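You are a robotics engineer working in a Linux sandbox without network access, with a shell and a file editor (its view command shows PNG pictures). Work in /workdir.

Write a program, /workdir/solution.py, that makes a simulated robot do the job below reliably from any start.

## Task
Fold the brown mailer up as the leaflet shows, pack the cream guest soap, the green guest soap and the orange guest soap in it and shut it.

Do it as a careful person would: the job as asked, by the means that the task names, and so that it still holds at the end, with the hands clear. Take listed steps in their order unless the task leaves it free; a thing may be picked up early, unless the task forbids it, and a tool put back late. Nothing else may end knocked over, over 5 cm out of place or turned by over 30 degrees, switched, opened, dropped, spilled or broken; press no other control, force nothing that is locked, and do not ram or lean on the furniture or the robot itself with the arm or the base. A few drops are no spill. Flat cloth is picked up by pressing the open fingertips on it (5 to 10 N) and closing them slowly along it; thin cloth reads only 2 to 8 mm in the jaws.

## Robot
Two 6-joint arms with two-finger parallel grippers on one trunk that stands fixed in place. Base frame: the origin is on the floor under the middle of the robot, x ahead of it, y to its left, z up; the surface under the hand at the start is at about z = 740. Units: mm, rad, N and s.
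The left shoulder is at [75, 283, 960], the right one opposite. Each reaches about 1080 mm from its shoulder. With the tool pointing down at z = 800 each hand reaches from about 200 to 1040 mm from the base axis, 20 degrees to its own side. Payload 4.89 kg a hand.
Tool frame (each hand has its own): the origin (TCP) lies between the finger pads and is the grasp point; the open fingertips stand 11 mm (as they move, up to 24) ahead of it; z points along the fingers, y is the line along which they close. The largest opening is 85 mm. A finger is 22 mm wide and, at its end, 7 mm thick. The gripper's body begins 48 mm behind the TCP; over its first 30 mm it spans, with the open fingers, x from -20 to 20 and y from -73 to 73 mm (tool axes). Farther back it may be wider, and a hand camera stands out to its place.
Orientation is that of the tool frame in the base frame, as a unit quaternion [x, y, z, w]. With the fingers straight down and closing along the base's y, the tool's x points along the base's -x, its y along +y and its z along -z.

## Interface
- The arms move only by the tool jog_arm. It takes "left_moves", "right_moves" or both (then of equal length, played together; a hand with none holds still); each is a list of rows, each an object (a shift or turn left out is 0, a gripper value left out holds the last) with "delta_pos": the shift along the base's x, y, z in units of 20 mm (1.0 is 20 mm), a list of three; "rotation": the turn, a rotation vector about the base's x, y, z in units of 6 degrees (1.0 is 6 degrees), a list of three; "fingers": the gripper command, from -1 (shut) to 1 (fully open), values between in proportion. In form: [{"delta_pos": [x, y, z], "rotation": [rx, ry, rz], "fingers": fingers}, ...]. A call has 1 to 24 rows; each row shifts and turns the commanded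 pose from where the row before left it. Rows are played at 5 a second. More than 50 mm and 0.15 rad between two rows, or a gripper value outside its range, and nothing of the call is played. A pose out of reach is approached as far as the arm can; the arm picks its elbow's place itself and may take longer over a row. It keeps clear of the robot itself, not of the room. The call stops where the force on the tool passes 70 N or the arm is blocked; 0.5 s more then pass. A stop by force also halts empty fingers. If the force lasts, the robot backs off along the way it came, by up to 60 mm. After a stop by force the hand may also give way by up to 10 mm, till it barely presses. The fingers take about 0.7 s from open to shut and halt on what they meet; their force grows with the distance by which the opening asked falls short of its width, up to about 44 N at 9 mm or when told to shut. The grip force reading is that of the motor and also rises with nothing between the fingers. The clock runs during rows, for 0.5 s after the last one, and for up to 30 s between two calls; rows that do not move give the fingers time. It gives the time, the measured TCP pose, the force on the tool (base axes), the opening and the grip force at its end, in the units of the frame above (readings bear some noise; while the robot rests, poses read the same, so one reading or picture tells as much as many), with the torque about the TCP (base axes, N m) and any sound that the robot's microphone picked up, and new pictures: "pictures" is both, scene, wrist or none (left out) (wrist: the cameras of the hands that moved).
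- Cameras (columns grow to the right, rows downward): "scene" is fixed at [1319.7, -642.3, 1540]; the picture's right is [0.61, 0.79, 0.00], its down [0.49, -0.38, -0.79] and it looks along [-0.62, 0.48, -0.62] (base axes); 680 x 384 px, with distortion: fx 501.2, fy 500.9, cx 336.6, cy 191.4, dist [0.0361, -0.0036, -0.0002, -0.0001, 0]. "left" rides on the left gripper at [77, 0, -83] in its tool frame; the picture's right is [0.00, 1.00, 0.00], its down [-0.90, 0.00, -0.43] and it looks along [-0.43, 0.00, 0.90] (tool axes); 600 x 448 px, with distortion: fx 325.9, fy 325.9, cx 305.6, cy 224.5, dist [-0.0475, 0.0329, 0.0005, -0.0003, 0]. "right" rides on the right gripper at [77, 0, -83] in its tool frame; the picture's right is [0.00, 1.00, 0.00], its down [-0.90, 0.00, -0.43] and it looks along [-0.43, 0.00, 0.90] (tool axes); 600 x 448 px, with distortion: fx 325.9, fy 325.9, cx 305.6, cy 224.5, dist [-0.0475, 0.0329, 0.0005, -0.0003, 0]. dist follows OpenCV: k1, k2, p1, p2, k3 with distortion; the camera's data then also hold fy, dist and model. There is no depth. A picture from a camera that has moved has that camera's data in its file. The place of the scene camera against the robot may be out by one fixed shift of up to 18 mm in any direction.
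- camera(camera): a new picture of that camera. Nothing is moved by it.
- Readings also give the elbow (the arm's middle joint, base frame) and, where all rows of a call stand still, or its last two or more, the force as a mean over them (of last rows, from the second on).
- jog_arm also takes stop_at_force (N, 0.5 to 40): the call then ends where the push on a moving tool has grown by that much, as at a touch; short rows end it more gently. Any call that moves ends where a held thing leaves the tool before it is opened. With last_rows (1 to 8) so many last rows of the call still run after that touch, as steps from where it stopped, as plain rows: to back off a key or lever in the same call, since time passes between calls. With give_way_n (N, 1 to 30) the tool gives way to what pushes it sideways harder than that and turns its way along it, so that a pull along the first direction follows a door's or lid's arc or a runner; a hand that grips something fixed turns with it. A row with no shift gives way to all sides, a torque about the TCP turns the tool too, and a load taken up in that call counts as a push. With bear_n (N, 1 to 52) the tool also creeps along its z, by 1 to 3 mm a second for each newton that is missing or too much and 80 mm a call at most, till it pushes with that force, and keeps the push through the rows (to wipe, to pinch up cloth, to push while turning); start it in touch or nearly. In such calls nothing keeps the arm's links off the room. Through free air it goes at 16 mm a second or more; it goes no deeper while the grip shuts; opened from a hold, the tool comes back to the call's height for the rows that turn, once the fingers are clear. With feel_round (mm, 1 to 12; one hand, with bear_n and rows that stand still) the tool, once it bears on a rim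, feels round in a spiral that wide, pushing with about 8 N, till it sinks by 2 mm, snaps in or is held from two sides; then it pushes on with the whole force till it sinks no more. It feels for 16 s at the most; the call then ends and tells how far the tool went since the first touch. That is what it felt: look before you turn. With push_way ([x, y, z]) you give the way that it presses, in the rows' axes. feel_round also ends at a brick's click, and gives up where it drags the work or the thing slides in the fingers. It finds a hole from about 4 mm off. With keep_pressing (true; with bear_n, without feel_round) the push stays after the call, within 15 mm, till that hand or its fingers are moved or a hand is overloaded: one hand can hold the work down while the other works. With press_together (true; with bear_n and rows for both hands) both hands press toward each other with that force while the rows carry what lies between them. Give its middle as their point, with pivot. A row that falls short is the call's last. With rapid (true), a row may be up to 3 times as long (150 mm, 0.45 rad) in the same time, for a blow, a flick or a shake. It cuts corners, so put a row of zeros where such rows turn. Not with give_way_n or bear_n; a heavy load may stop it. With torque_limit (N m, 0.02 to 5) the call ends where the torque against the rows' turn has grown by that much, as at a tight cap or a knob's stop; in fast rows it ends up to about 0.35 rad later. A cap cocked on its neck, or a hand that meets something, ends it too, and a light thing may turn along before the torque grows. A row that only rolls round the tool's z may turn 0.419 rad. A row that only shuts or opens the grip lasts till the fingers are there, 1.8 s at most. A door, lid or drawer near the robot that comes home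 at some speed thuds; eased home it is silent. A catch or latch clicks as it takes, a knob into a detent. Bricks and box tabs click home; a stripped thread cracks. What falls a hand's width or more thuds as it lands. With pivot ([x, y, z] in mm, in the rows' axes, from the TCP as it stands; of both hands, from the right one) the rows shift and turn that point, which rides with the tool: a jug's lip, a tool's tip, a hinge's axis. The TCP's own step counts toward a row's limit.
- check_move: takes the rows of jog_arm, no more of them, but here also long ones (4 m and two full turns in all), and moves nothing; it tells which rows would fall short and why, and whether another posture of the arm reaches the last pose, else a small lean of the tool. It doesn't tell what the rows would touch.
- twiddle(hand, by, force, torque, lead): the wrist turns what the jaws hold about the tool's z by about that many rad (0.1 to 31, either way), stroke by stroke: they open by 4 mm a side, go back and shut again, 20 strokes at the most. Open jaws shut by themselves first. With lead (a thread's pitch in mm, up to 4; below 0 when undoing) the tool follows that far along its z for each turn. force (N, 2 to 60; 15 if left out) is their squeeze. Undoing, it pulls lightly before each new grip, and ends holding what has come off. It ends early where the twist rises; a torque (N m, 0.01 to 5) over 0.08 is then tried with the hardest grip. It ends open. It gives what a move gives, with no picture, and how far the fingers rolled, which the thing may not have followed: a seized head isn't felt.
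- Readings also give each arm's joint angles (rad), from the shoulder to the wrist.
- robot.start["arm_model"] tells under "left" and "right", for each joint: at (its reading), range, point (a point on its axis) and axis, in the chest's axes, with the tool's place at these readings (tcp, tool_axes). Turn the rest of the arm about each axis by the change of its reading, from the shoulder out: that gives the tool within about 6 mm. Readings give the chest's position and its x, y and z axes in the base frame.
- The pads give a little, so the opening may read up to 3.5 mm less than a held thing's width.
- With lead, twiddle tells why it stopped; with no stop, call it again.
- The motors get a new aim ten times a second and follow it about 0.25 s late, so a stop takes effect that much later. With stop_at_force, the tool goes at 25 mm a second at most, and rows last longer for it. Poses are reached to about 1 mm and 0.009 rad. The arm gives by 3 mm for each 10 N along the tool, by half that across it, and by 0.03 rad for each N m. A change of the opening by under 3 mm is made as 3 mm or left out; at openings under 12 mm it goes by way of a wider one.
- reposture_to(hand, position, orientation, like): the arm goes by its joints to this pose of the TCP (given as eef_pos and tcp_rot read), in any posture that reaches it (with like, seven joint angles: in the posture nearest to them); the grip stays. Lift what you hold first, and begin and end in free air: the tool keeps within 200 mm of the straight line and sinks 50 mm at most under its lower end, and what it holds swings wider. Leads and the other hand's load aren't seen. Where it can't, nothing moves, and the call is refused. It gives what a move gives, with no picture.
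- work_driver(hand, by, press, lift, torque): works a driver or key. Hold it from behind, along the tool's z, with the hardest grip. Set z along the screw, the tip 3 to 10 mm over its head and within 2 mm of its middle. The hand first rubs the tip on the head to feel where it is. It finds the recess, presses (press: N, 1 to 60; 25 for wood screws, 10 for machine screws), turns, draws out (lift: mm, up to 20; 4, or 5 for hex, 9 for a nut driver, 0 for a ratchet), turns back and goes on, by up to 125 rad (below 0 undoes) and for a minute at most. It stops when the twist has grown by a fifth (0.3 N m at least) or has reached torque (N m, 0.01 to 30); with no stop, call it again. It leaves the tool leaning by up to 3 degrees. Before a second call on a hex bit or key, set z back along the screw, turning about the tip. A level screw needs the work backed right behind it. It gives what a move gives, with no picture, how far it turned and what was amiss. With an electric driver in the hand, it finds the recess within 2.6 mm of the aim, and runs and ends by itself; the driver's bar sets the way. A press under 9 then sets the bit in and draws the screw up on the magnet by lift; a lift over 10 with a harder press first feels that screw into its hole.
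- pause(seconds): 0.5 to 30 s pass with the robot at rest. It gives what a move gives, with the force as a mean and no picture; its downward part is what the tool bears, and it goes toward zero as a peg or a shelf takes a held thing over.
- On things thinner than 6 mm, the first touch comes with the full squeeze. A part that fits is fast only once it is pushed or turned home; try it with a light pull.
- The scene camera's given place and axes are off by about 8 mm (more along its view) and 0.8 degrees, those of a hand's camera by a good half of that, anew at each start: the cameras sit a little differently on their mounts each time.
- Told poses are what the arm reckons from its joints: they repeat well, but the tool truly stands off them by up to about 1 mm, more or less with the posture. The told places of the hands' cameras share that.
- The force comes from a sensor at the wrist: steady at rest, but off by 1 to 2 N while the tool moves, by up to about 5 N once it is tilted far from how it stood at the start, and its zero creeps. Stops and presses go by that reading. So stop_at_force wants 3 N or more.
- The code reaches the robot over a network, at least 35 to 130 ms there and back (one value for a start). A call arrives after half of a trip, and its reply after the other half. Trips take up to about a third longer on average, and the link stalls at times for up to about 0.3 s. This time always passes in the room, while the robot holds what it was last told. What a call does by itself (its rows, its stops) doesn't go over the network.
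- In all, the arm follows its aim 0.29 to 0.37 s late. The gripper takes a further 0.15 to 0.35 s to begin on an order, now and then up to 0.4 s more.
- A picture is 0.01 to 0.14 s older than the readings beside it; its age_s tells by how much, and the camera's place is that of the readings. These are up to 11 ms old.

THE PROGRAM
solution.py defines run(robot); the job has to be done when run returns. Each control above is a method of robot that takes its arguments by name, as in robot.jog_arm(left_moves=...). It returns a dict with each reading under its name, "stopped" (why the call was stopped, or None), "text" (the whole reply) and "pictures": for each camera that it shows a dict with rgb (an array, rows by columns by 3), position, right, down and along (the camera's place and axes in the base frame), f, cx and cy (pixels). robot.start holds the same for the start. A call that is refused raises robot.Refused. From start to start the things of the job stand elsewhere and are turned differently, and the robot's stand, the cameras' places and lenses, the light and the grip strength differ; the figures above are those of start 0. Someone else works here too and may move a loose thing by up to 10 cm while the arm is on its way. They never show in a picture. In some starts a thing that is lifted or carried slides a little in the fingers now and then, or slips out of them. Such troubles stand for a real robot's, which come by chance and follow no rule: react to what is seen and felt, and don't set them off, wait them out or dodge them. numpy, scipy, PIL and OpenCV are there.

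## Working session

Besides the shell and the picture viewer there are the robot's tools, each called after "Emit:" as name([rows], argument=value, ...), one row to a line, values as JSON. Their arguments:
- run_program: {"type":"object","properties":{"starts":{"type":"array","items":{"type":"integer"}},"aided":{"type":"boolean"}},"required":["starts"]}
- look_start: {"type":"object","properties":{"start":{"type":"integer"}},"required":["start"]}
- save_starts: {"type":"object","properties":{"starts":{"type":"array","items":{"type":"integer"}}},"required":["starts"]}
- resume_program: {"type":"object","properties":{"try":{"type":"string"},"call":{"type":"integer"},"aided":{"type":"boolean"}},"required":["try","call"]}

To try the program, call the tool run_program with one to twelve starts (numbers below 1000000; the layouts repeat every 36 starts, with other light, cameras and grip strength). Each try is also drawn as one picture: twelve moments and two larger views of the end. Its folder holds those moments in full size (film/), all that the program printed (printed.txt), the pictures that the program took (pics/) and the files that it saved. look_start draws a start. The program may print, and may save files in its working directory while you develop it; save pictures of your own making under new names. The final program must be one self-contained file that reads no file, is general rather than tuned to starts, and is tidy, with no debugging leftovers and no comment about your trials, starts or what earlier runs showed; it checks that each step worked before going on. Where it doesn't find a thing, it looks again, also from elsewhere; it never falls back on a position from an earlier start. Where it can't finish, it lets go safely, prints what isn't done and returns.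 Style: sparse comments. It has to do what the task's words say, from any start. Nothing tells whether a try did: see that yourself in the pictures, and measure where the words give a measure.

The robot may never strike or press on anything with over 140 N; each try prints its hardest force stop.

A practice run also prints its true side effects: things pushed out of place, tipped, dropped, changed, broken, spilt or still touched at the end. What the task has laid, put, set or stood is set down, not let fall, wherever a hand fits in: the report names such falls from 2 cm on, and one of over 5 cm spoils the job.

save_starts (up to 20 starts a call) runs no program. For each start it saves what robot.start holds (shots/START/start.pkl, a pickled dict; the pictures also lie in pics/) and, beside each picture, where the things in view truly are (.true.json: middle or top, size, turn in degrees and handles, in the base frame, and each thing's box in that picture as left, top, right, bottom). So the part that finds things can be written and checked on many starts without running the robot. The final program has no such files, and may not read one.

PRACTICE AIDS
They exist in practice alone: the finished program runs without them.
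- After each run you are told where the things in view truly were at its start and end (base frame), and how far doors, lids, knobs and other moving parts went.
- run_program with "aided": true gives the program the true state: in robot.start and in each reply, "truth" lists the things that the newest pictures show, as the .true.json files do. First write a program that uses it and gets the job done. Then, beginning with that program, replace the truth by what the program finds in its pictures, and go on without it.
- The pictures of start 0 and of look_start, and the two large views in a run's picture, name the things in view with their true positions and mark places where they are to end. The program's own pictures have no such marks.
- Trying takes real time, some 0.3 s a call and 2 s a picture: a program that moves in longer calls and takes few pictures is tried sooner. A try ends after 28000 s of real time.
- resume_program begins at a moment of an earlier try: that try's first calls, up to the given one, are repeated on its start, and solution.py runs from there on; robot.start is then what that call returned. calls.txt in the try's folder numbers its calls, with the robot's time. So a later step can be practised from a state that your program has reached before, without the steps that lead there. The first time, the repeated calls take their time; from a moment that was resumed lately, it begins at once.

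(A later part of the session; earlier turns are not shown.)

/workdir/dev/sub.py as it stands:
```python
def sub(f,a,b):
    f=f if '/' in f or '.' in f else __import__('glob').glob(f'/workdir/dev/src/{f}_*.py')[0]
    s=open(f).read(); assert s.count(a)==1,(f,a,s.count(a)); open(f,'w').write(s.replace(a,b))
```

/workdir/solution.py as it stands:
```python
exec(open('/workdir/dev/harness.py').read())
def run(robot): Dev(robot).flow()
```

```bash
cd /workdir; sed -n 1,330p dev/src/h_job.py
```

```text
# ---------------------------------------------------------------- the job

class Job:
    def __init__(self, robot):
        self.hands = Hands(robot)
        self.angles = {}
        self.room = None
        self.last_seen = {}
        self.sides = {LEFT: 'flat', RIGHT: 'flat'}
        self.clicks_before = {}
        self.lid_tried = False

    @property
    def place(self):
        return self.hands.place

    # ---- looking

    def view_from(self, side, way):
        self.hands.travel(side, way)
        return self.hands.view(side)

    def search(self, view, angles):
        return search_mailer(view, self.place[:2], 144, self.place[2] + np.arange(-48, 49, 8), angles)[1]

    def refit(self, views, loose=(), calibrate=False, least=40):
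        """Updates the mailer's place and angles from the views, allowing for its having been moved."""
        def best(fits):
            return max(fits, key=lambda fit: len(fit[2]))

        start = best(fit_mailer(views, start, self.angles)
                     for start in (self.place, self.search(views[0], self.angles)))[0]
        guesses = [self.angles] + [{**self.angles, name: self.angles.get(name, 0) + change}
                                   for name in loose[:not calibrate] for change in (-7, 7)]
        place, angles, points = best(fit_mailer(views, start, guess, loose, calibrate) for guess in guesses)
        if len(points) < least:
            return False
        self.hands.place, self.angles = place, angles
        return True

    def look(self, side, loose=(), ways=(ABOVE, BEHIND), calibrate=False):
        for aside in (None, 0, 120, -80):
            if aside is not None:
                self.hands.place = self.search(self.view_from(side, (-140, aside, 400, 0, 0, 0, 85)), self.angles)
            views = [self.view_from(side, way) for way in ways]
            if self.refit(views, loose, calibrate, 250 if calibrate else 40):
                return views
        raise Trouble('the mailer is not to be seen')

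    def inspect(self, loose=()):
        views = self.look(RIGHT, loose)
        self.hands.park(RIGHT)
        return views

    def stands(self, view, name, least):
        """Whether a small panel is seen to be folded by at least that angle."""
        self.angles[name] = edge_angle(view, self.place, self.angles, name)
        return self.angles[name] >= least

    def card_reach(self, view, direction):
        """How far from the middle of the box the card hides the table in a direction."""
        distances = np.arange(60 + 40 * abs(cos_sin(direction)[1]), 230, 2)
        lines = [[turned(vec(d, aside, 0, 0, 0, 0, 0), direction)[:3] for aside in range(-30, 31, 10)] for d in distances]
        card = np.median(sample(view.brown, view.project(placed(lines, self.place))), 1) > view.table + 0.08
        return distances[np.argmin([*card[:-1], False])]

    def find_mailer(self):
        hands = self.hands
        pictures = hands.robot.start['pictures']
        views = [View(pictures['right'], hands.mounts[RIGHT]), View(pictures['scene'], np.zeros(6))]
        hands.go(left=[raised(hands.here(LEFT), 400)], right=[raised(hands.here(RIGHT), 400)])
        for spot in (None, None, (520, -150), (520, 100), (650, -350)):
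            view = views.pop(0) if views else self.view_from(RIGHT, vec(*spot, 400, 0, 0, 0, 85))
            score, place = search_mailer(view, (780, -120), 300, np.arange(-40, 41, 10), {})
            if score > 1.0:
                hands.place = fit_mailer([view], place, {})[0]
                return
        raise Trouble('the mailer is not to be seen')

    def survey(self):
        hands = self.hands
        self.find_mailer()
        hands.go(left=[(-330, 380, 400, 0, 0, 0, 0)])
        self.look(RIGHT, ways=ROUND, calibrate=True)
        for back in (330, 400):
            hands.go(left=[(-back, 380, 400, 0, 0, 0, 0)], right=[(-back, 20, 400, 0, 0, 0, 0)], settle=1)
            views = [hands.view(side) for side in (RIGHT, LEFT)]
            self.refit(views[:1])
            fit_mailer(views[1:], self.place, {}, calibrate=True, known=True)
            edge, things = survey_table(views, self.place)
            if edge is not None:
                self.room = Room(edge, things, self.place)
                self.last_seen = dict.fromkeys(SOAPS, self.room.tray)
                return True
        raise Trouble('the edge of the table is not to be seen')

    # ---- moving the mailer

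    def pinch(self, side, ways):
        """Shuts the fingers on the last waypoint; tells whether they hold card."""
        self.hands.go(**{NAME[side]: ways}, settle=4)
        return 1.2 < self.hands.width(side) < 6

    def drag(self, grip, places):
        hands = self.hands
        hands.go(right=[in_box(in_base(grip, place), self.place) for place in places], settle=1)
        hands.place = places[-1]
        hands.go(right=[opened(grip, 44)], settle=3)
        hands.go(right=[raised(opened(grip, 44), 120)])

    def make_room(self, poses, shape):
        """Slides the mailer by its front wall to where the arms can take the poses."""
        grip = vec(57, 28, 34, 90, 0, 0, 0)
        goal = self.room.best_place(self.place, poses, shape)
        if goal is not self.place:
            self.hands.travel(RIGHT, opened(grip, 44))
            if self.pinch(RIGHT, [opened(grip, 20), grip]):
                self.drag(grip, self.room.route(self.place, goal, shape))
            else:
                self.hands.go(right=[opened(grip, 44)], settle=2)
            self.inspect()
        return self.room.best_place(self.place, poses, shape) is self.place

    # ---- folding

    def lift_panel(self, side, finger, crease, length, beyond=()):
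        """Lifts a short panel by friction on its edge, then gets under it and follows it up.

        finger(distance, z) gives the waypoint at a distance from the middle of the box.
        """
        def arc(angle, inside=1.5):
            c, s = cos_sin(angle)
            if angle > 90:
                return finger(crease + (length - 8) * c + 1.5 * s, 1.5 + (length - 8) * s)
            return finger(crease + (length - inside) * c + 1.5 * s, np.clip((length + 1.5) * s - 8, 1, length - 8))

        def go(ways, **options):
            self.hands.go(**{NAME[side]: ways}, **options)

        def push():
            return (self.hands.force(side) - rest) @ (finger(1, 0) - finger(0, 0))[:3]

        def meet_edge(inside, force):
            """Slides slowly along the table into the edge; gives how far inside it to aim for that force."""
            go([finger(edge + 8, 4)], step=15)
            go([finger(edge + 8, -1), finger(edge - inside, -1)], step=1.5, settle=1)
            return np.clip(inside + (force - push()) / 2.8, 0, 14)

        edge, inside = crease + length, 5.5
        go([finger(edge + 10, 10)], settle=1)
        rest = self.hands.force(side)
        for force in (20, 24, 28):
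            inside = meet_edge(inside, force)
            go([finger(*(length - inside - 0.02 * a) * vec(*cos_sin(a)) + [crease, -(a == 0)])
                for a in (0, 0, 5, 10, 15, 20, 25, 30, 34)], step=15, settle=5)
            lifted = push() > 5
            go([finger(edge + 10, 30)], step=15)
            if lifted:
                break
        inside = meet_edge(inside, 18)
        if push() > 7:
            outward = in_base(finger(1, 0), self.place) - in_base(finger(0, 0), self.place)
            felt = (self.hands.measured(side) - in_base(finger(edge, 0), self.place)) @ outward
            self.hands.place, inside = self.place + felt * outward[:3], inside + felt
        go([arc(angle, inside) for angle in (0, 12, 20, 30, 45, 60, 75, 90, *beyond)], step=12)
        if beyond:
            self.hands.wait(4)
        go([arc(angle) for angle in (90, 70, 45)] + [finger(edge + 2, 30), finger(edge + 6, 80)])

    def hold(self, side, way, force, push=(0, 0), height=240.0):
        way = mirrored(way, side)
        self.hands.travel(side, shifted(way, 10 * np.sign(way[4]), z=100), height)
        self.hands.hold(side, way, force, push)

    def let_go(self, side):
        here = self.hands.here(side)
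        self.hands.go(**{NAME[side]: [shifted(here, z=40), shifted(here, *np.radians(here[4:6]) * 90, 120)]})
        self.hands.park(side)

    def pinch_flap(self, y):
        back = self.angles.get('back', 0)
        grip = pinching_flap(back, 90 - back, y)
        self.hands.travel(RIGHT, shifted(opened(grip, 60), -12), grip[2] + 60)
        return self.pinch(RIGHT, [shifted(opened(grip, 40), -6), opened(grip, 20), grip])

    def bring_blank(self):
        """Turns up the flap as a handle and draws the blank to where both arms reach it well."""
        hands = self.hands

        def finger(distance, z):
            return fingertip(distance, z, 180, -40, 0)

        hands.go(right=[(-275, 40, 290, 0, 0, 0, 0), finger(275, 170)])
        hands.travel(LEFT, shifted(ON_LID, y=60, z=120), 120)
        self.refit([hands.view(RIGHT)])
        self.hold(LEFT, ON_LID, 45, (-9, 0), 120)
        self.refit([hands.view(RIGHT)])
        hands.travel(RIGHT, finger(275, 70), 70)
        self.lift_panel(RIGHT, finger, 218.5, 46.5)
        held = self.pinch_flap(35)
        hands.go(left=[raised(ON_LID, 10), shifted(ON_LID, 35, 45, 45)], step=20)
        self.let_go(LEFT)
        if held:
            places = self.room.route(self.place, self.room.flat_place(self.place), FLAT_SHAPE)
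            self.drag(pinching_flap(0, 90, 35), places)
            self.angles['flap'] = 54
        hands.park(RIGHT)
        if held:
            self.look(LEFT, ['flap'], ROUND, calibrate=True)
        return held

    def raise_back_wall(self):
        """Pulling the flap along an arc keeps the lid straight, so that the wall's crease is the one to give."""
        hands = self.hands
        self.hold(LEFT, BEFORE_BACK, 45, (4, 0))
        held = self.pinch_flap(15)
        if held:
            arc = [(0, 70), (10, 55), (20, 40), (30, 35), (45, 30), (60, 25), (75, 20), (90, 15), (100, 15), (114, 10)]
            hands.go(right=[pinching_flap(back, flap, 15, 164) for back, flap in arc
                            if back >= self.angles.get('back', 0)], step=25)
            hands.wait(6)
            hands.go(right=[pinching_flap(back, 15, 15) for back in (100, 85, 70, 64)])
            self.angles.update(back=56, flap=25)
        hands.go(right=[opened(hands.here(RIGHT), 44)], settle=3)
        hands.go(right=[raised(hands.here(RIGHT), 240)])
        self.let_go(LEFT)
        self.inspect(['back', 'lid', 'flap'])
        return held and self.angles['back'] > 40

    def overfold(self, direction, y, lean, first):
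        def way(angle):
            return on_long_wall(angle, direction, y, lean * np.clip((135 - angle) / 35, 0, 1))

        self.hands.go(right=[way(angle) for angle in (first, 105, 120, 130, 140, 155)], step=10)
        self.hands.wait(8)
        self.hands.go(right=[way(angle) for angle in (140, 130, 120, 105, first)], step=15)

    def raise_front_wall(self):
        hands = self.hands

        def finger(distance, z):
            return fingertip(distance, z, 0, 24, 0)

        hands.travel(RIGHT, shifted(finger(118, 130), y=-64))
        self.hold(LEFT, BEHIND_FRONT, 45, (9, 0))
        hands.go(right=[finger(118, 70)])
        self.lift_panel(RIGHT, finger, 56.5, 51.5)
        hands.go(right=[finger(110, 30)])
        self.overfold(0, 24, 0, 75)
        hands.go(right=[finger(85, 70), shifted(finger(85, 130), y=-64)])
        self.let_go(LEFT)
        self.angles['front'] = 88
        self.inspect(['back', 'lid', 'flap', 'front'])
        return self.angles['front'] > 76

    def square_back_wall(self):
        hands = self.hands
        hands.travel(RIGHT, vec(-220, 55, 20, 0, -10, 0, 0), 260)
        self.hold(LEFT, ON_SIDE, 45)
        hands.go(right=[(-100, 55, 20, 0, -10, 0, 0)], step=20)
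        self.overfold(180, 55, 10, 92)
        hands.go(right=[(-130, 55, 40, 0, -10, 0, 0), (-150, 20, 270, 0, 0, 0, 0)])
        self.let_go(LEFT)
        self.angles['back'] = 88
        self.inspect(['back', 'front'])
        return self.angles['back'] > 78

    def fold_ears(self, side):
        hands = self.hands
        self.hold(-side, ON_FLOOR, 45)
        ears = {f'{NAME[side]} {name}': ways for name, ways in EARS.items()}
        for name, ways in ears.items():
            if self.angles.get(name, 0) >= 70:
                continue
            hands.travel(side, mirrored(ways[0], side), 80)
            hands.move(side, ways[1:], step=15)
            hands.wait(7)
            hands.move(side, [*ways[-2:-5:-1], shifted(ways[-4], y=14), shifted(ways[-4], 10, 50, 70)], step=20)
            self.angles[name] = 88
        hands.park(side)
        self.let_go(-side)
        view = self.inspect(['back', 'front'])[0]
        return all([self.stands(view, name, 70) for name in ears])

    def move_jaws(self, side, *ways, **options):
        self.hands.move(side, [jaws(*way) for way in ways], **options)

    def raise_side(self, side):
        """The inner wall is turned up as a handle, and the outer wall is drawn up by it."""
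        hands = self.hands

        def finger(distance, z):
            return mirrored(fingertip(distance, z, 90, 0, -90), side)

        hands.travel(side, finger(218, 70))
        self.lift_panel(side, finger, 158, 50, [110])
        self.move_jaws(side, (140, 205, 80), (140, 205, 22))
        held = self.pinch(side, [mirrored(jaws(*way), side) for way in ((143, 180, 24), (148, 168, 26), (158, 158, 28))])
        if not held:
            self.move_jaws(side, (140, 205, 28), (140, 205, 120))
            return False
        arc = [vec(98, 28) + 60 * vec(*cos_sin(angle)) for angle in (15, 30, 45, 60, 75, 92)]
        self.move_jaws(side, *[(y, y, z) for y, z in arc], step=12)
        hands.wait(6)
        self.move_jaws(side, (80, 130, 82), settle=3)
        self.move_jaws(side, (95, 145, 125))
        return True

    def crease_top(self, side):
        """Pushes the raised side over, presses just inside the wall top's crease and opens the jaws astride it."""
        self.move_jaws(side, (185, 185, 125), (185, 185, 68))
        self.move_jaws(side, (125, 125, 68), (104, 104, 67), step=15)
        self.move_jaws(side, (96, 96, 64), (92, 92, 58), (92, 92, 46), step=4, settle=1)
        self.hands.wait(6)
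        self.move_jaws(side, (92, 92, 60))
        self.move_jaws(side, (84, 104, 60), (78, 120, 60), (75, 135, 60), settle=2)
        self.move_jaws(side, (75, 135, 52, 12), (62, 102, 49, 12), step=6)

    def catch_side(self, side):
        """Gets astride a side that has sprung open again."""
        self.hands.travel(side, mirrored(jaws(103, 172, 100, 25), side), 100)
        self.move_jaws(side, (100, 169, 50, 25), (80, 125, 51, 25), (68, 102, 47, 25), step=8)

    def roll_side(self, side):
        """Rolls the inner wall over the ears, squeezes it flat and draws it down till its tabs click."""
        hands = self.hands
        clicks = hands.clicks
        self.move_jaws(side, (60, 102, 40), step=6, settle=2)
        self.move_jaws(side, (65, 100, 29), step=4, settle=2)
        self.move_jaws(side, (76, 100, 20), (76, 100, 13), step=4, settle=2)
```

```bash
cd /workdir; sed -n 331,700p dev/src/h_job.py; cat dev/harness.py; cat dev/packed_test.py
```

```text
        self.move_jaws(side, (94.5, 94.5, 13), step=4, settle=4)
        if hands.width(side) > 11:
            self.move_jaws(side, (94.5, 94.5, 19), step=3, settle=2)
        flat = hands.width(side) < 11
        for depth in (14, 19, 22):
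            if flat and hands.clicks == clicks:
                self.move_jaws(side, (94.5, 94.5, hands.measured(side)[2] - TABLE - depth), step=2, settle=3)
        z = hands.measured(side)[2] - TABLE
        # A wall that springs back would jam against a finger that rises close to it.
        inner = 75 if hands.clicks > clicks else 42
        self.move_jaws(side, (94.5, 94.5, z), (inner, 114, z + 3), settle=3)
        self.move_jaws(side, (inner, 114, 110), (130, 170, 130))

    def press_wall(self, side, way):
        self.hands.travel(side, mirrored(shifted(way, 10, 20, 60), side), 120)
        self.hands.move(side, [shifted(way, z=8)])
        self.hands.move(side, [shifted(way, z=-16)], step=4, settle=1)

    def see_side(self, side):
        """Whether a side lies flat, has sprung open or stands rolled."""
        views = self.inspect()
        reach = self.card_reach(views[0], 90 * side)
        state = 'rolled' if reach < 132 else 'open' if reach < 185 else 'flat'
        self.take_side_as(side, state)
        self.refit(views, ['back', 'front'])
        return state

    def take_side_as(self, side, state):
        angles = {'rolled': (89.5, 80, 99), 'open': (50, 50, 55), 'flat': (0, 0, 0)}[state]
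        self.angles.update(zip((f'{NAME[side]} {name}' for name in ('outer wall', 'wall top', 'inner wall')), angles))

    def fold_side(self, side):
        hands = self.hands
        state, clicks = self.sides[side] or self.see_side(side), self.clicks_before.setdefault(side, hands.clicks)
        self.sides[side] = None
        if hands.clicks == clicks:
            self.hold(-side, ON_FLOOR, 32)
            if state == 'rolled':
                self.press_wall(side, UPRIGHT_ON_WALL)
                hands.wait(3)
                hands.move(side, [shifted(UPRIGHT_ON_WALL, 10, 20, 60)])
            elif state == 'open':
                self.catch_side(side)
                self.roll_side(side)
            elif self.raise_side(side):
                self.crease_top(side)
                self.roll_side(side)
            if hands.clicks > clicks:
                self.take_side_as(side, 'rolled')
            hands.park(side)
            self.let_go(-side)
        self.sides[side] = self.see_side(side)
        return self.sides[side] == 'rolled' and hands.clicks > clicks

    # ---- packing

    def in_mailer(self, soap):
        """The soap's place in the box frame, or None if it lies outside."""
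        x, y, _, yaw = in_box(vec(*soap[:2], 0, soap[2], 0, 0, 0), self.place)[:4]
        return vec(x, y, (yaw + 90) % 180 - 90) if abs(x) < 56 and abs(y) < 90 else None

    def contents(self, colours):
        """The soaps that are seen in the box."""
        view = self.look(LEFT, ways=[ABOVE])[0]
        found = {colour: find_packed(view, colour, self.place) for colour in colours}
        return {colour: soap for colour, (score, soap) in found.items()
                if score > 0.35 and self.in_mailer(soap) is not None}

    def spot_soap(self, colour):
        """Looks from above where it was last, then all round."""
        near, tray = self.last_seen[colour], self.room.tray
        for spot in (near, tray, near + [0, -150], near + [0, 150], near + [-150, 0], self.place[:2] + [150, 0]):
            way = vec(max(spot[0] - 20, 400), np.clip(spot[1], self.place[1] - 50, 480), TABLE + 300, 0, 0, 0, 85)
            score, soap = find_soap(self.view_from(LEFT, in_box(within_reach(way), self.place)), colour, spot, 240)
            if score > 0.42 and self.in_mailer(soap) is None:
                return soap
        raise Trouble(f'the {colour} soap is not to be seen')

    def holding_soap(self):
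        return 15 < self.hands.aim[LEFT][6] < self.hands.width(LEFT) - 6

    def approach(self, colour, soap, endwise):
        """Gives the grip, or None. The last look is from just above, as the soap may be moved meanwhile."""
        hands = self.hands
        grip = soap_grip(soap, np.degrees(np.arctan2(soap[1] - 420, soap[0] - 60)) - 45, endwise)
        hands.travel(LEFT, in_box(within_reach(backed(grip, 230)), self.place))
        for _ in range(3):
            hands.go(left=[in_box(within_reach(backed(grip, 110)), self.place)], settle=1)
            score, seen = find_soap(hands.view(LEFT), colour, soap[:2], 130)
            if score < 0.35:
                break
            moved, soap = np.linalg.norm(seen[:2] - soap[:2]), seen
            self.last_seen[colour], grip = soap[:2], soap_grip(soap, grip[3], endwise)
            if moved < 20:
                return in_box(grip, self.place)
        return None

    def lower(self, way, force):
        """Down to the waypoint or to a touch; gives where the hand is then."""
        try:
            self.hands.go(left=[way], step=8, carrying=True, stop_at_force=force)
        except Blocked:
            pass
        return self.hands.here(LEFT)

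    def grasp(self, grip, width):
        """Gives the grip as it was taken, or None."""
        hands = self.hands
        hands.go(left=[backed(grip, max(hands.here(LEFT)[2] - 10, 60) / 2 + 20)])
        reached = self.lower(grip, 10)
        if reached[2] > grip[2] + 1:
            reached = backed(reached, 3)
        hands.go(left=[opened(reached, width - 12)], settle=3)
        if abs(hands.width(LEFT) - width) < 5:
            return hands.here(LEFT)
        hands.go(left=[reached, reached, backed(reached, 90)])
        return None

    def release(self):
        hands = self.hands
        way = opened(hands.here(LEFT), hands.width(LEFT) + 8)
        hands.go(left=[way], settle=3)
        hands.go(left=[backed(way, 30)], step=10)
        hands.go(left=[backed(way, 110)])

    def carry(self, ways):
        return self.hands.go(left=ways, step=25, carrying=True) and self.holding_soap()

    def carry_to_front(self, grip, y, yaw):
        """Low over the table, round the box."""
        ways = [backed(grip, 34)]
        height, pitch = ways[0][2], -grip[4:6] @ cos_sin(grip[3])
        for spot, turn in (((max(grip[0], 135), grip[1]), grip[3]), ((135, y), yaw)):
            ways.append(shifted(turned(vec(0, 0, height, 0, -pitch, 0, grip[6]), turn), *spot))
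        return self.carry(ways if grip[0] < 130 else ways[::2])

    def set_down(self):
        self.lower(raised(self.hands.here(LEFT), 8), 6)
        self.release()

    def stow(self, grip, slot, boxed):
        """Takes the held soap to its slot. If it meets something on the way in, it is set down before the box."""
        hands = self.hands
        extra, pitch = grip[2] - 11, -grip[4:6] @ cos_sin(grip[3])
        slot = vec(*slot[:4], pitch, slot[5], grip[6])
        over = backed(slot, 84 + extra - slot[2])
        before = vec(135, slot[1], 80 + extra, -180, pitch, 0, grip[6])
        if boxed:
            arrived = self.carry([backed(grip, 40), backed(slot, 34 + extra)])
        else:
            arrived = self.carry_to_front(grip, slot[1], -180) and self.carry([before, over])
        if arrived and self.lower(slot, 8)[2] > slot[2] + extra + 14 and self.holding_soap():
            self.carry([over, before])
            self.set_down()
        else:
            self.release()

    def pack(self, colour, slot):
        """A soap that is hemmed in is taken by its ends and moved to the free table first."""
        hands = self.hands
        hemmed, soap = False, self.contents([colour]).get(colour)
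        for _ in range(8):
            boxed = soap is not None
            if boxed:
                x, y, yaw = self.in_mailer(soap)
                if hemmed or abs(x - slot[0]) < 11 and abs(y - slot[1]) < 5 and abs(yaw) < 8:
                    return True
                grip = vec(x, y, 11, yaw - 180, 8, np.clip(-y / 4.3, -12, 12), 56)
                hands.travel(LEFT, backed(grip, 200))
            else:
                grip = self.approach(colour, self.spot_soap(colour), hemmed)
            if grip is not None:
                endwise = grip[6] > 80
                grip = self.grasp(grip, 70 if endwise else 46)
                hemmed = grip is None and not endwise
            if grip is not None:
                if not endwise:
                    self.stow(grip, slot, boxed)
                elif self.carry_to_front(grip, 0, -90):
                    self.set_down()
                else:
                    self.release()
                self.last_seen[colour] = hands.aim[LEFT][:2]
            hands.go(left=[in_box(within_reach(backed(hands.aim[LEFT], TABLE + 250 - hands.aim[LEFT][2])), self.place)])
            soap = self.contents([colour]).get(colour)
        return False

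    def pack_between(self, colour):
        others = self.contents([other for other in SOAPS if other != colour])
        middle = np.mean([self.in_mailer(soap)[1] for soap in others.values()]) if len(others) == 2 else 0
        return self.pack(colour, shifted(SLOTS[2], y=middle))

    # ---- shutting

    def fold_wing(self, side):
        hands = self.hands
        hands.park(LEFT)
        self.press_wall(-side, UPRIGHT_ON_WALL if side == LEFT else ON_WALL)
        hands.travel(side, mirrored(shifted(WING[0], y=50, z=20), side))
        hands.move(side, WING, step=15)
        hands.wait(7)
        hands.move(side, [*WING[-2:-5:-1], shifted(WING[-4], y=30), shifted(WING[-4], 10, 50, 60)], step=20)
        hands.park(side)
        self.let_go(-side)
        name = NAME[side] + ' wing'
        self.angles[name] = 88
        return self.stands(self.inspect(['lid'])[0], name, 75)

    def fold_flap(self, lid, flap):
        """Folds the flap down by its edge and keeps a finger on it while the jaws open over the lid."""
        hands = self.hands
        if lid > 25:
            ways = [shifted(tucking(lid, angle, 46.5, 0, 90, 85), -2, 0, -8) for angle in np.linspace(flap, 112, 8)]
            hands.travel(RIGHT, shifted(ways[0], 12))
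            return hands.go(right=ways, step=6)
        first = tucking(lid, flap - 12, 46.5, ahead=1.5)
        hands.travel(RIGHT, shifted(first, z=15))
        hands.go(right=[first] + [tucking(lid + a, max(f, flap + 5), 46.5, ahead=1.5)
                                  for a, f in ((0, flap + 10), (0, 50), (2, 65), (6, 80))], step=10)
        hands.go(right=[tucking(8, 80, 40, 9, 90)])
        hands.go(right=[tucking(8, 80, 39, 9, 90, opening) for opening in (8, 16, 24, 32, 40, 48, 55)], settle=1)

    def tuck_flap(self, lid):
        """Brings the lid down. Jaws that are forced apart have lost the flap and would wedge the box."""
        for way in TUCK:
            if way[0] > lid + 6:
                self.hands.go(right=[tucking(*way, 90, 55)], step=6)
                if self.hands.width(RIGHT) > 60:
                    self.hands.blocked = RIGHT
                    raise Blocked('the flap has slipped from under the finger')

    def see_lid(self):
        """Whether the lid is shut; if not, how it and the flap stand."""
        self.angles.update(lid=90, flap=89)
        views = self.inspect()
        guesses = [{**self.angles, 'lid': lid, 'flap': flap}
                   for lid, flap in ((0, 28), (10, 50), (30, 50), (50, 46), (55, 65), (75, 95), (90, 85))]
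        fits = [fit_mailer(views, start, guess, ['lid', 'flap'])
                for guess in guesses for start in (self.place, self.search(views[0], guess))]
        self.hands.place, self.angles, _ = max(fits, key=lambda fit: len(fit[2]))
        return self.angles['lid'] > 82 and self.card_reach(views[0], 0) < 85

    def shut_lid(self):
        """One finger holds the flap well under while the other brings the lid down and presses it home."""
        hands = self.hands
        if self.lid_tried and self.see_lid():
            return True
        self.lid_tried = True
        lid, flap = self.angles['lid'] + self.angles['back'] - 90, self.angles['flap']
        self.press_wall(LEFT, ON_WALL)
        if lid > 68 and flap > 80:
            hands.travel(RIGHT, vec(52, 0, 100, 90, 0, 0, 55))
        else:
            self.fold_flap(lid, flap)
            self.tuck_flap(lid)
        hands.go(right=[(52, 0, 70, 90, 0, 0, 55), (52, 0, 50, 90, 0, 0, 55)], step=4, settle=1)
        hands.wait(10)
        hands.go(right=[(52, 0, 150, 90, 0, 0, 55)])
        self.let_go(LEFT)
        return self.see_lid()

    # ---- the whole job

    def withdraw(self):
        """Lets go of whatever is held and takes both hands up, the way they came."""
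        hands = self.hands
        if self.holding_soap():
            self.set_down()
        for side in (hands.blocked, -hands.blocked):
            way = hands.here(side)
            if hands.width(side) > way[6] + 1.5:
                way = opened(way, min(hands.width(side) + 30, 85))
            for _ in range(3):
                try:
                    hands.go(**{NAME[side]: [way, way, backed(way, np.clip(220 - way[2], 0, 150))]}, step=20)
                    break
                except Blocked:
                    way = hands.here(side)

    def attempt(self, step, *arguments):
        for _ in range(4):
            try:
                if step(*arguments):
                    return
            except Blocked:
                self.withdraw()
                self.hands.park(LEFT)
                self.inspect()
        raise Trouble('it did not come out right in four attempts')

    def steps(self):
        yield 'finding the mailer', self.survey
        yield 'drawing the blank near', self.bring_blank
        yield 'raising the back wall', self.raise_back_wall
        yield 'raising the front wall', self.raise_front_wall
        yield 'squaring the back wall', self.square_back_wall
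        for side in (RIGHT, LEFT):
            yield f'making room on the {NAME[side]}', self.make_room, side_poses(side), WALLED_SHAPE
            yield f'folding the {NAME[side]} ears in', self.fold_ears, side
            yield f'rolling the {NAME[side]} wall', self.fold_side, side
        yield 'making room for packing', self.make_room, last_poses(), BOX_SHAPE
        yield 'packing the cream soap', self.pack, 'cream', SLOTS[0]
        yield 'packing the green soap', self.pack, 'green', SLOTS[1]
        yield 'packing the orange soap', self.pack_between, 'orange'
        for side in (LEFT, RIGHT):
            yield f'folding the {NAME[side]} wing', self.fold_wing, side
        yield 'shutting the lid', self.shut_lid


def run(robot):
    job = Job(robot)
    steps = list(job.steps())
    for i, (name, *step) in enumerate(steps):
        try:
            job.attempt(*step)
        except (Trouble, robot.Refused) as trouble:
            print(f'Stopped at {name}: {trouble}. Not done: ' + ', '.join(step[0] for step in steps[i:]) + '.')
            job.withdraw()
            return
    print('The mailer is folded, holds the three soaps and is shut.')
import glob,pickle,time,json,os,sys
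for f in sorted(glob.glob('/workdir/dev/src/*.py')): exec(compile(open(f).read(),f,'exec'))
np.set_printoptions(precision=1,suppress=True,linewidth=190)
_print=print
def print(*a,**k):
    _print(*a,**k,file=open('log.txt','a')) if 'robot_link' in sys.argv[0] or os.environ.get('X') is None and os.path.exists('solution.py') and not os.path.exists('dev') else _print(*a,**k)
def tname(n):
    n=n[13:].replace('left','L').replace('right','left').replace('L','right').replace('lid wing','wing').replace('tuck ','')
    return {'front wall':'front','back wall':'back'}.get(n,n)
def short(n): return n.replace('left ','L').replace('right ','R').replace(' wall','').replace('wall ','').replace(' ear','E')
class Spy:
    """wraps the robot: keeps truth, counts calls"""
    def __init__(s,robot): s.r=robot; s.start=robot.start; s.Refused=robot.Refused; s.ang={}; s.place=None; s.soaps={}; s.n=0; s.note(robot.start); s.t=robot.start.get('time',0)
    def note(s,rep):
        for t in rep.get('truth',None) or []:
            if 'now' in t: s.ang[tname(t['name'])]=t['now']
            elif t['name']=='brown mailer': s.place=vec(*t['centre'][:2],(t['yaw']-90+90)%180-90)
            elif t['name'].endswith('soap'): s.soaps[t['name'].split()[0]]=vec(*t['centre'],t['yaw'],t['tilt'])
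        s.t=rep.get('time',getattr(s,'t',0))
        st=rep.get('stopped')
        if st and 'left the tool' not in st: print('   STOP',s.n,st[:150])
        for k,v in rep.items():
            if 'out of reach' in k: print('   SHORT',s.n,k[:5],v[:110])
        return rep
    job=None; verbose=False
    def trace(s,k,kw,rep):
        h=s.job.hands; old=h.reply; h.reply=rep; out=f'{s.n} {k[:3]} t={rep["time"]:.0f}'
        for side in NAME:
            w=in_box(h.measured(side),h.place); f=h.force(side)
            out+=f' {NAME[side][0].upper() if NAME[side]+"_moves" in kw else NAME[side][0]}'+' '.join(f'{v:.0f}' for v in w[:6]).join('[]')+f' w{h.width(side):.1f} F'+' '.join(f'{v:.0f}' for v in f).join('()')
        out+=' '+' '.join(l[:60] for l in rep['text'].splitlines() if 'heard' in l)
        if rep.get('stopped'): out+=' STOP '+rep['stopped'][:90]
        if rep.get('truth'): out+=' | '+' '.join(f'{short(tname(t["name"]))}={t["now"]:.0f}' for t in rep['truth'] if 'now' in t and abs(t['now'])>1.5)+(f' d={s.place-h.place}' if s.place is not None else '')
        h.reply=old; open('trace.txt','a').write(out+'\n')
        if s.verbose: print(out)
    def __getattr__(s,k):
        def f(**kw):
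            s.n+=1; rep=s.note(getattr(s.r,k)(**kw))
            if k!='camera' and s.job: s.trace(k,kw,rep)
            return rep
        return f
TAG=f'{time.time():.0f}_{os.getpid()}_{np.random.randint(1000)}'
_find=find_soap; _packed=find_packed; SOAPLOG=[]
def soaplog(r,view,colour,centre,span,boxed):
    sc,p=r
    if hasattr(Dev,'me'):
        T=Dev.me.spy.soaps.get(colour)
        SOAPLOG.append(dict(view=(view.data,view.mount.copy()),colour=colour,centre=centre,span=span,boxed=boxed,truth=T,all=dict(Dev.me.spy.soaps),place=Dev.me.place.copy(),found=(sc,p))); pickle.dump(SOAPLOG,open(f'/workdir/dev/data/soap{TAG}.pkl','wb'))
        e='' if T is None else f'err {vec(*(p[:2]-T[:2]),(p[2]-T[3]+90)%180-90)} z={T[2]:.0f} tilt={T[4]:.0f}'
        print(f'  {colour} {span} {sc:.2f}',in_box(vec(*p[:2],0,p[2],0,0,0),Dev.me.place)[[0,1,3]],e)
    return r
def find_soap(view,colour,centre,span): return soaplog(_find(view,colour,centre,span),view,colour,centre,span,False)
def find_packed(view,colour,place): return soaplog(_packed(view,colour,place),view,colour,place[:2],70,True)
class Dev(Job):
    use_truth=False; soap_truth=False; store=True
    def __init__(s,robot):
        s.spy=Spy(robot); super().__init__(s.spy); s.spy.job=s; Dev.me=s; s.seen={}; s.log=[]; s.states=[]; print('TAG',TAG)
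    def refit(s,views,loose=(),calibrate=False,least=40):
        p0,a0=s.place.copy(),dict(s.angles)
        ok=super().refit(views,loose,calibrate,least)
        T=s.spy
        if s.store:
            s.log.append(dict(views=[(v.data,v.mount.copy()) for v in views],place0=p0,angles0=a0,loose=loose,cal=calibrate,place=T.place,angles=dict(T.ang),step=getattr(s,'step','')))
            pickle.dump(s.log,open(f'/workdir/dev/data/{TAG}.pkl','wb'))
        if T.place is not None:
            ch=' '.join(f'{short(k)}={v:.0f}' for k,v in T.ang.items() if k not in loose and abs(v-s.seen.get(k,0))>2.5 and not s.seen.update({k:v}))
            print(f'  #{T.n}',ok,'moved',T.place-p0,'err',s.place-T.place,*[f'{short(k)}={T.ang.get(k,0):.0f}({s.angles.get(k,0)-T.ang.get(k,0):+.0f})' for k in loose],'|',ch,views[0].mount if calibrate else '')
            if s.use_truth:
                s.hands.place=T.place.copy(); s.angles.update({k:T.ang.get(k,0) for k in loose}); return True
        else: print(f'  #{T.n}',ok,s.place,*[f'{short(k)}={s.angles.get(k,0):.0f}' for k in loose])
        return ok
    def do(s,name,*a):
        s.step=name+str([x for x in a if isinstance(x,(int,str))]); open('trace.txt','a').write(s.step+'\n'); r=getattr(s,name)(*a); print(f'{s.step} -> {r if not isinstance(r,list) else 0} #{s.spy.n} t={s.spy.t:.0f}'); s.save(); return r
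    def save(s):
        h=s.hands
        s.states.append(dict(t=h.reply['time'],p=vec(*h.reply['left_eef_pos'],*h.reply['right_eef_pos']),n=s.spy.n,aim=dict(h.aim),place=h.place.copy(),mounts={k:v.copy() for k,v in h.mounts.items()},angles=dict(s.angles),room=s.room and s.room.__dict__,ang=dict(s.spy.ang),last=dict(s.last_seen),extra=dict(sides=dict(s.sides),clicks_before=dict(s.clicks_before),clicks=h.clicks)))
        pickle.dump(s.states,open(f'/workdir/dev/states2/{TAG}.pkl','wb'))
    def restore(s,n):
        S=[x for f in sorted(glob.glob('/workdir/dev/states2/*.pkl'))[::-1] for x in pickle.load(open(f,'rb')) if x['n']==n]
        r=s.hands.reply
        if 'left_eef_pos' not in r: r=s.hands.reply=s.spy.r.pause(seconds=0.5); s.spy.n+=1
        p=vec(*r['left_eef_pos'],*r['right_eef_pos']); x=min(S,key=lambda x:round(np.abs(x['p']-p).sum()))
        h=s.hands; h.aim,h.place,h.mounts,s.angles,s.extra=x['aim'],x['place'],x['mounts'],x['angles'],x['extra']; s.spy.ang=x['ang']; s.seen=dict(x['ang']); s.last_seen=x.get('last',{}); s.spy.n+=n
        h.clicks=x['extra'].get('clicks',0); s.sides=x['extra'].get('sides',s.sides); s.clicks_before=x['extra'].get('clicks_before',{})
        if x['room']: s.room=Room.__new__(Room); s.room.__dict__=x['room']
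        print('restored',n,np.abs(x['p']-p).max().round(1))
    def attempt(s,step,*a):
        def f(*a):
            try: return s.do(step.__name__,*a)
            except Blocked as e: print('  BLOCKED',step.__name__,f'#{s.spy.n}',str(e)[:100]); raise
        super().attempt(f,*a)
    def flow(s,first=0,last=99):
        try:
            for name,*st in list(s.steps())[first:last]: s.attempt(*st)
            print('DONE'); _print('DONE')
        except Trouble as e: print('TROUBLE',name,e); _print('TROUBLE',name,e)
exec(open('/workdir/dev/harness.py').read())
from PIL import Image
rows=[]; tiles=[]
for f in sorted(glob.glob('/workdir/runs/0[6-9]*/log.txt')):
    tag=open(f).readline().split()[1]; p=f'/workdir/dev/data/soap{tag}.pkl'
    if not os.path.exists(p): continue
    o=[]
    for e in pickle.load(open(p,'rb')):
        if not e['boxed'] or e['truth'] is None: continue
        V=View(*e['view']); sc,s=_packed(V,e['colour'],e['place']); T=e['truth']
        inside=np.linalg.norm(T[:2]-e['place'][:2])<90
        err=np.abs(s[:2]-T[:2]).max()
        rows.append((e['colour'],inside,sc,err,f[14:26]))
        if inside and e['colour']=='cream' and not o:
            o.append(1); xs,ys=(e['place'][i]+np.arange(-n,n,1.0) for i,n in ((0,70),(1,110)))
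            im=np.dstack([V.from_above(V.rgb[...,i],xs,ys,25) for i in range(3)]); tiles.append((sc,im))
for c in SOAPS:
    a=sorted([r for r in rows if r[0]==c and r[1]],key=lambda r:r[2]); b=sorted([r for r in rows if r[0]==c and not r[1]],key=lambda r:-r[2])
    _print(c,len(a),'low',[(round(r[2],2),r[4][-4:]) for r in a[:6]],'maxerr',round(max(r[3] for r in a),1),'| absent',len(b),[round(r[2],2) for r in b[:5]])
tiles.sort(key=lambda t:t[0]); T=[t[1] for t in tiles[:6]+tiles[-2:]]
Image.fromarray(np.clip(np.vstack([np.hstack(T[:4]),np.hstack(T[4:])]),0,255).astype('uint8')).save('/workdir/v/packed.png')
```

```bash
cd /workdir; cat dev/sub.py; python3 - <<'P'
import sys; sys.path.insert(0,'dev')
from sub import sub
sub('d', """        greener, bluer, brighter = (d - np.percentile(d[inside], 50) for d in (green - red, blue - red, red))
        own = {'cream': (bluer > 0.25) & (greener < 0.36) & (brighter > 0.35), 'green': greener > 0.36,""",
"""        greener, brighter = (d - np.percentile(d[inside], 50) for d in (green - red, red))
        own = {'cream': (greener > 0.1) & (greener < 0.38) & (brighter > 0.4), 'green': greener > 0.36,""")
sub('d', "red, green, blue = np.log(cv2.GaussianBlur(rgb, (0, 0), 0.8) + 0.04).transpose(2, 0, 1)", "red, green, _ = np.log(cv2.GaussianBlur(rgb, (0, 0), 0.8) + 0.04).transpose(2, 0, 1)")
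P
dev/py dev/packed_test.py
```

```text
def sub(f,a,b):
    f=f if '/' in f or '.' in f else __import__('glob').glob(f'/workdir/dev/src/{f}_*.py')[0]
    s=open(f).read(); assert s.count(a)==1,(f,a,s.count(a)); open(f,'w').write(s.replace(a,b))
cream 72 low [(np.float32(0.63), 't100'), (np.float32(0.66), 't49/'), (np.float32(0.66), 't101'), (np.float32(0.68), 't39/'), (np.float32(0.68), 't99/'), (np.float32(0.69), 't103')] maxerr 3.8 | absent 38 [np.float32(0.12), np.float32(0.12), np.float32(0.1), np.float32(0.08), np.float32(0.07)]
green 72 low [(np.float32(0.72), 't91/'), (np.float32(0.72), 't103'), (np.float32(0.72), 't103'), (np.float32(0.72), 't73/'), (np.float32(0.72), 't43/'), (np.float32(0.73), 't77/')] maxerr 3.3 | absent 36 [np.float32(0.05), np.float32(0.05), np.float32(0.04), np.float32(0.04), np.float32(0.04)]
orange 35 low [(np.float32(0.59), 't100'), (np.float32(0.69), 't39/'), (np.float32(0.7), 't99/'), (np.float32(0.7), 't71/'), (np.float32(0.71), 't82/'), (np.float32(0.71), 't97/')] maxerr 2.5 | absent 35 [np.float32(0.05), np.float32(0.05), np.float32(0.04), np.float32(0.04), np.float32(0.04)]
```

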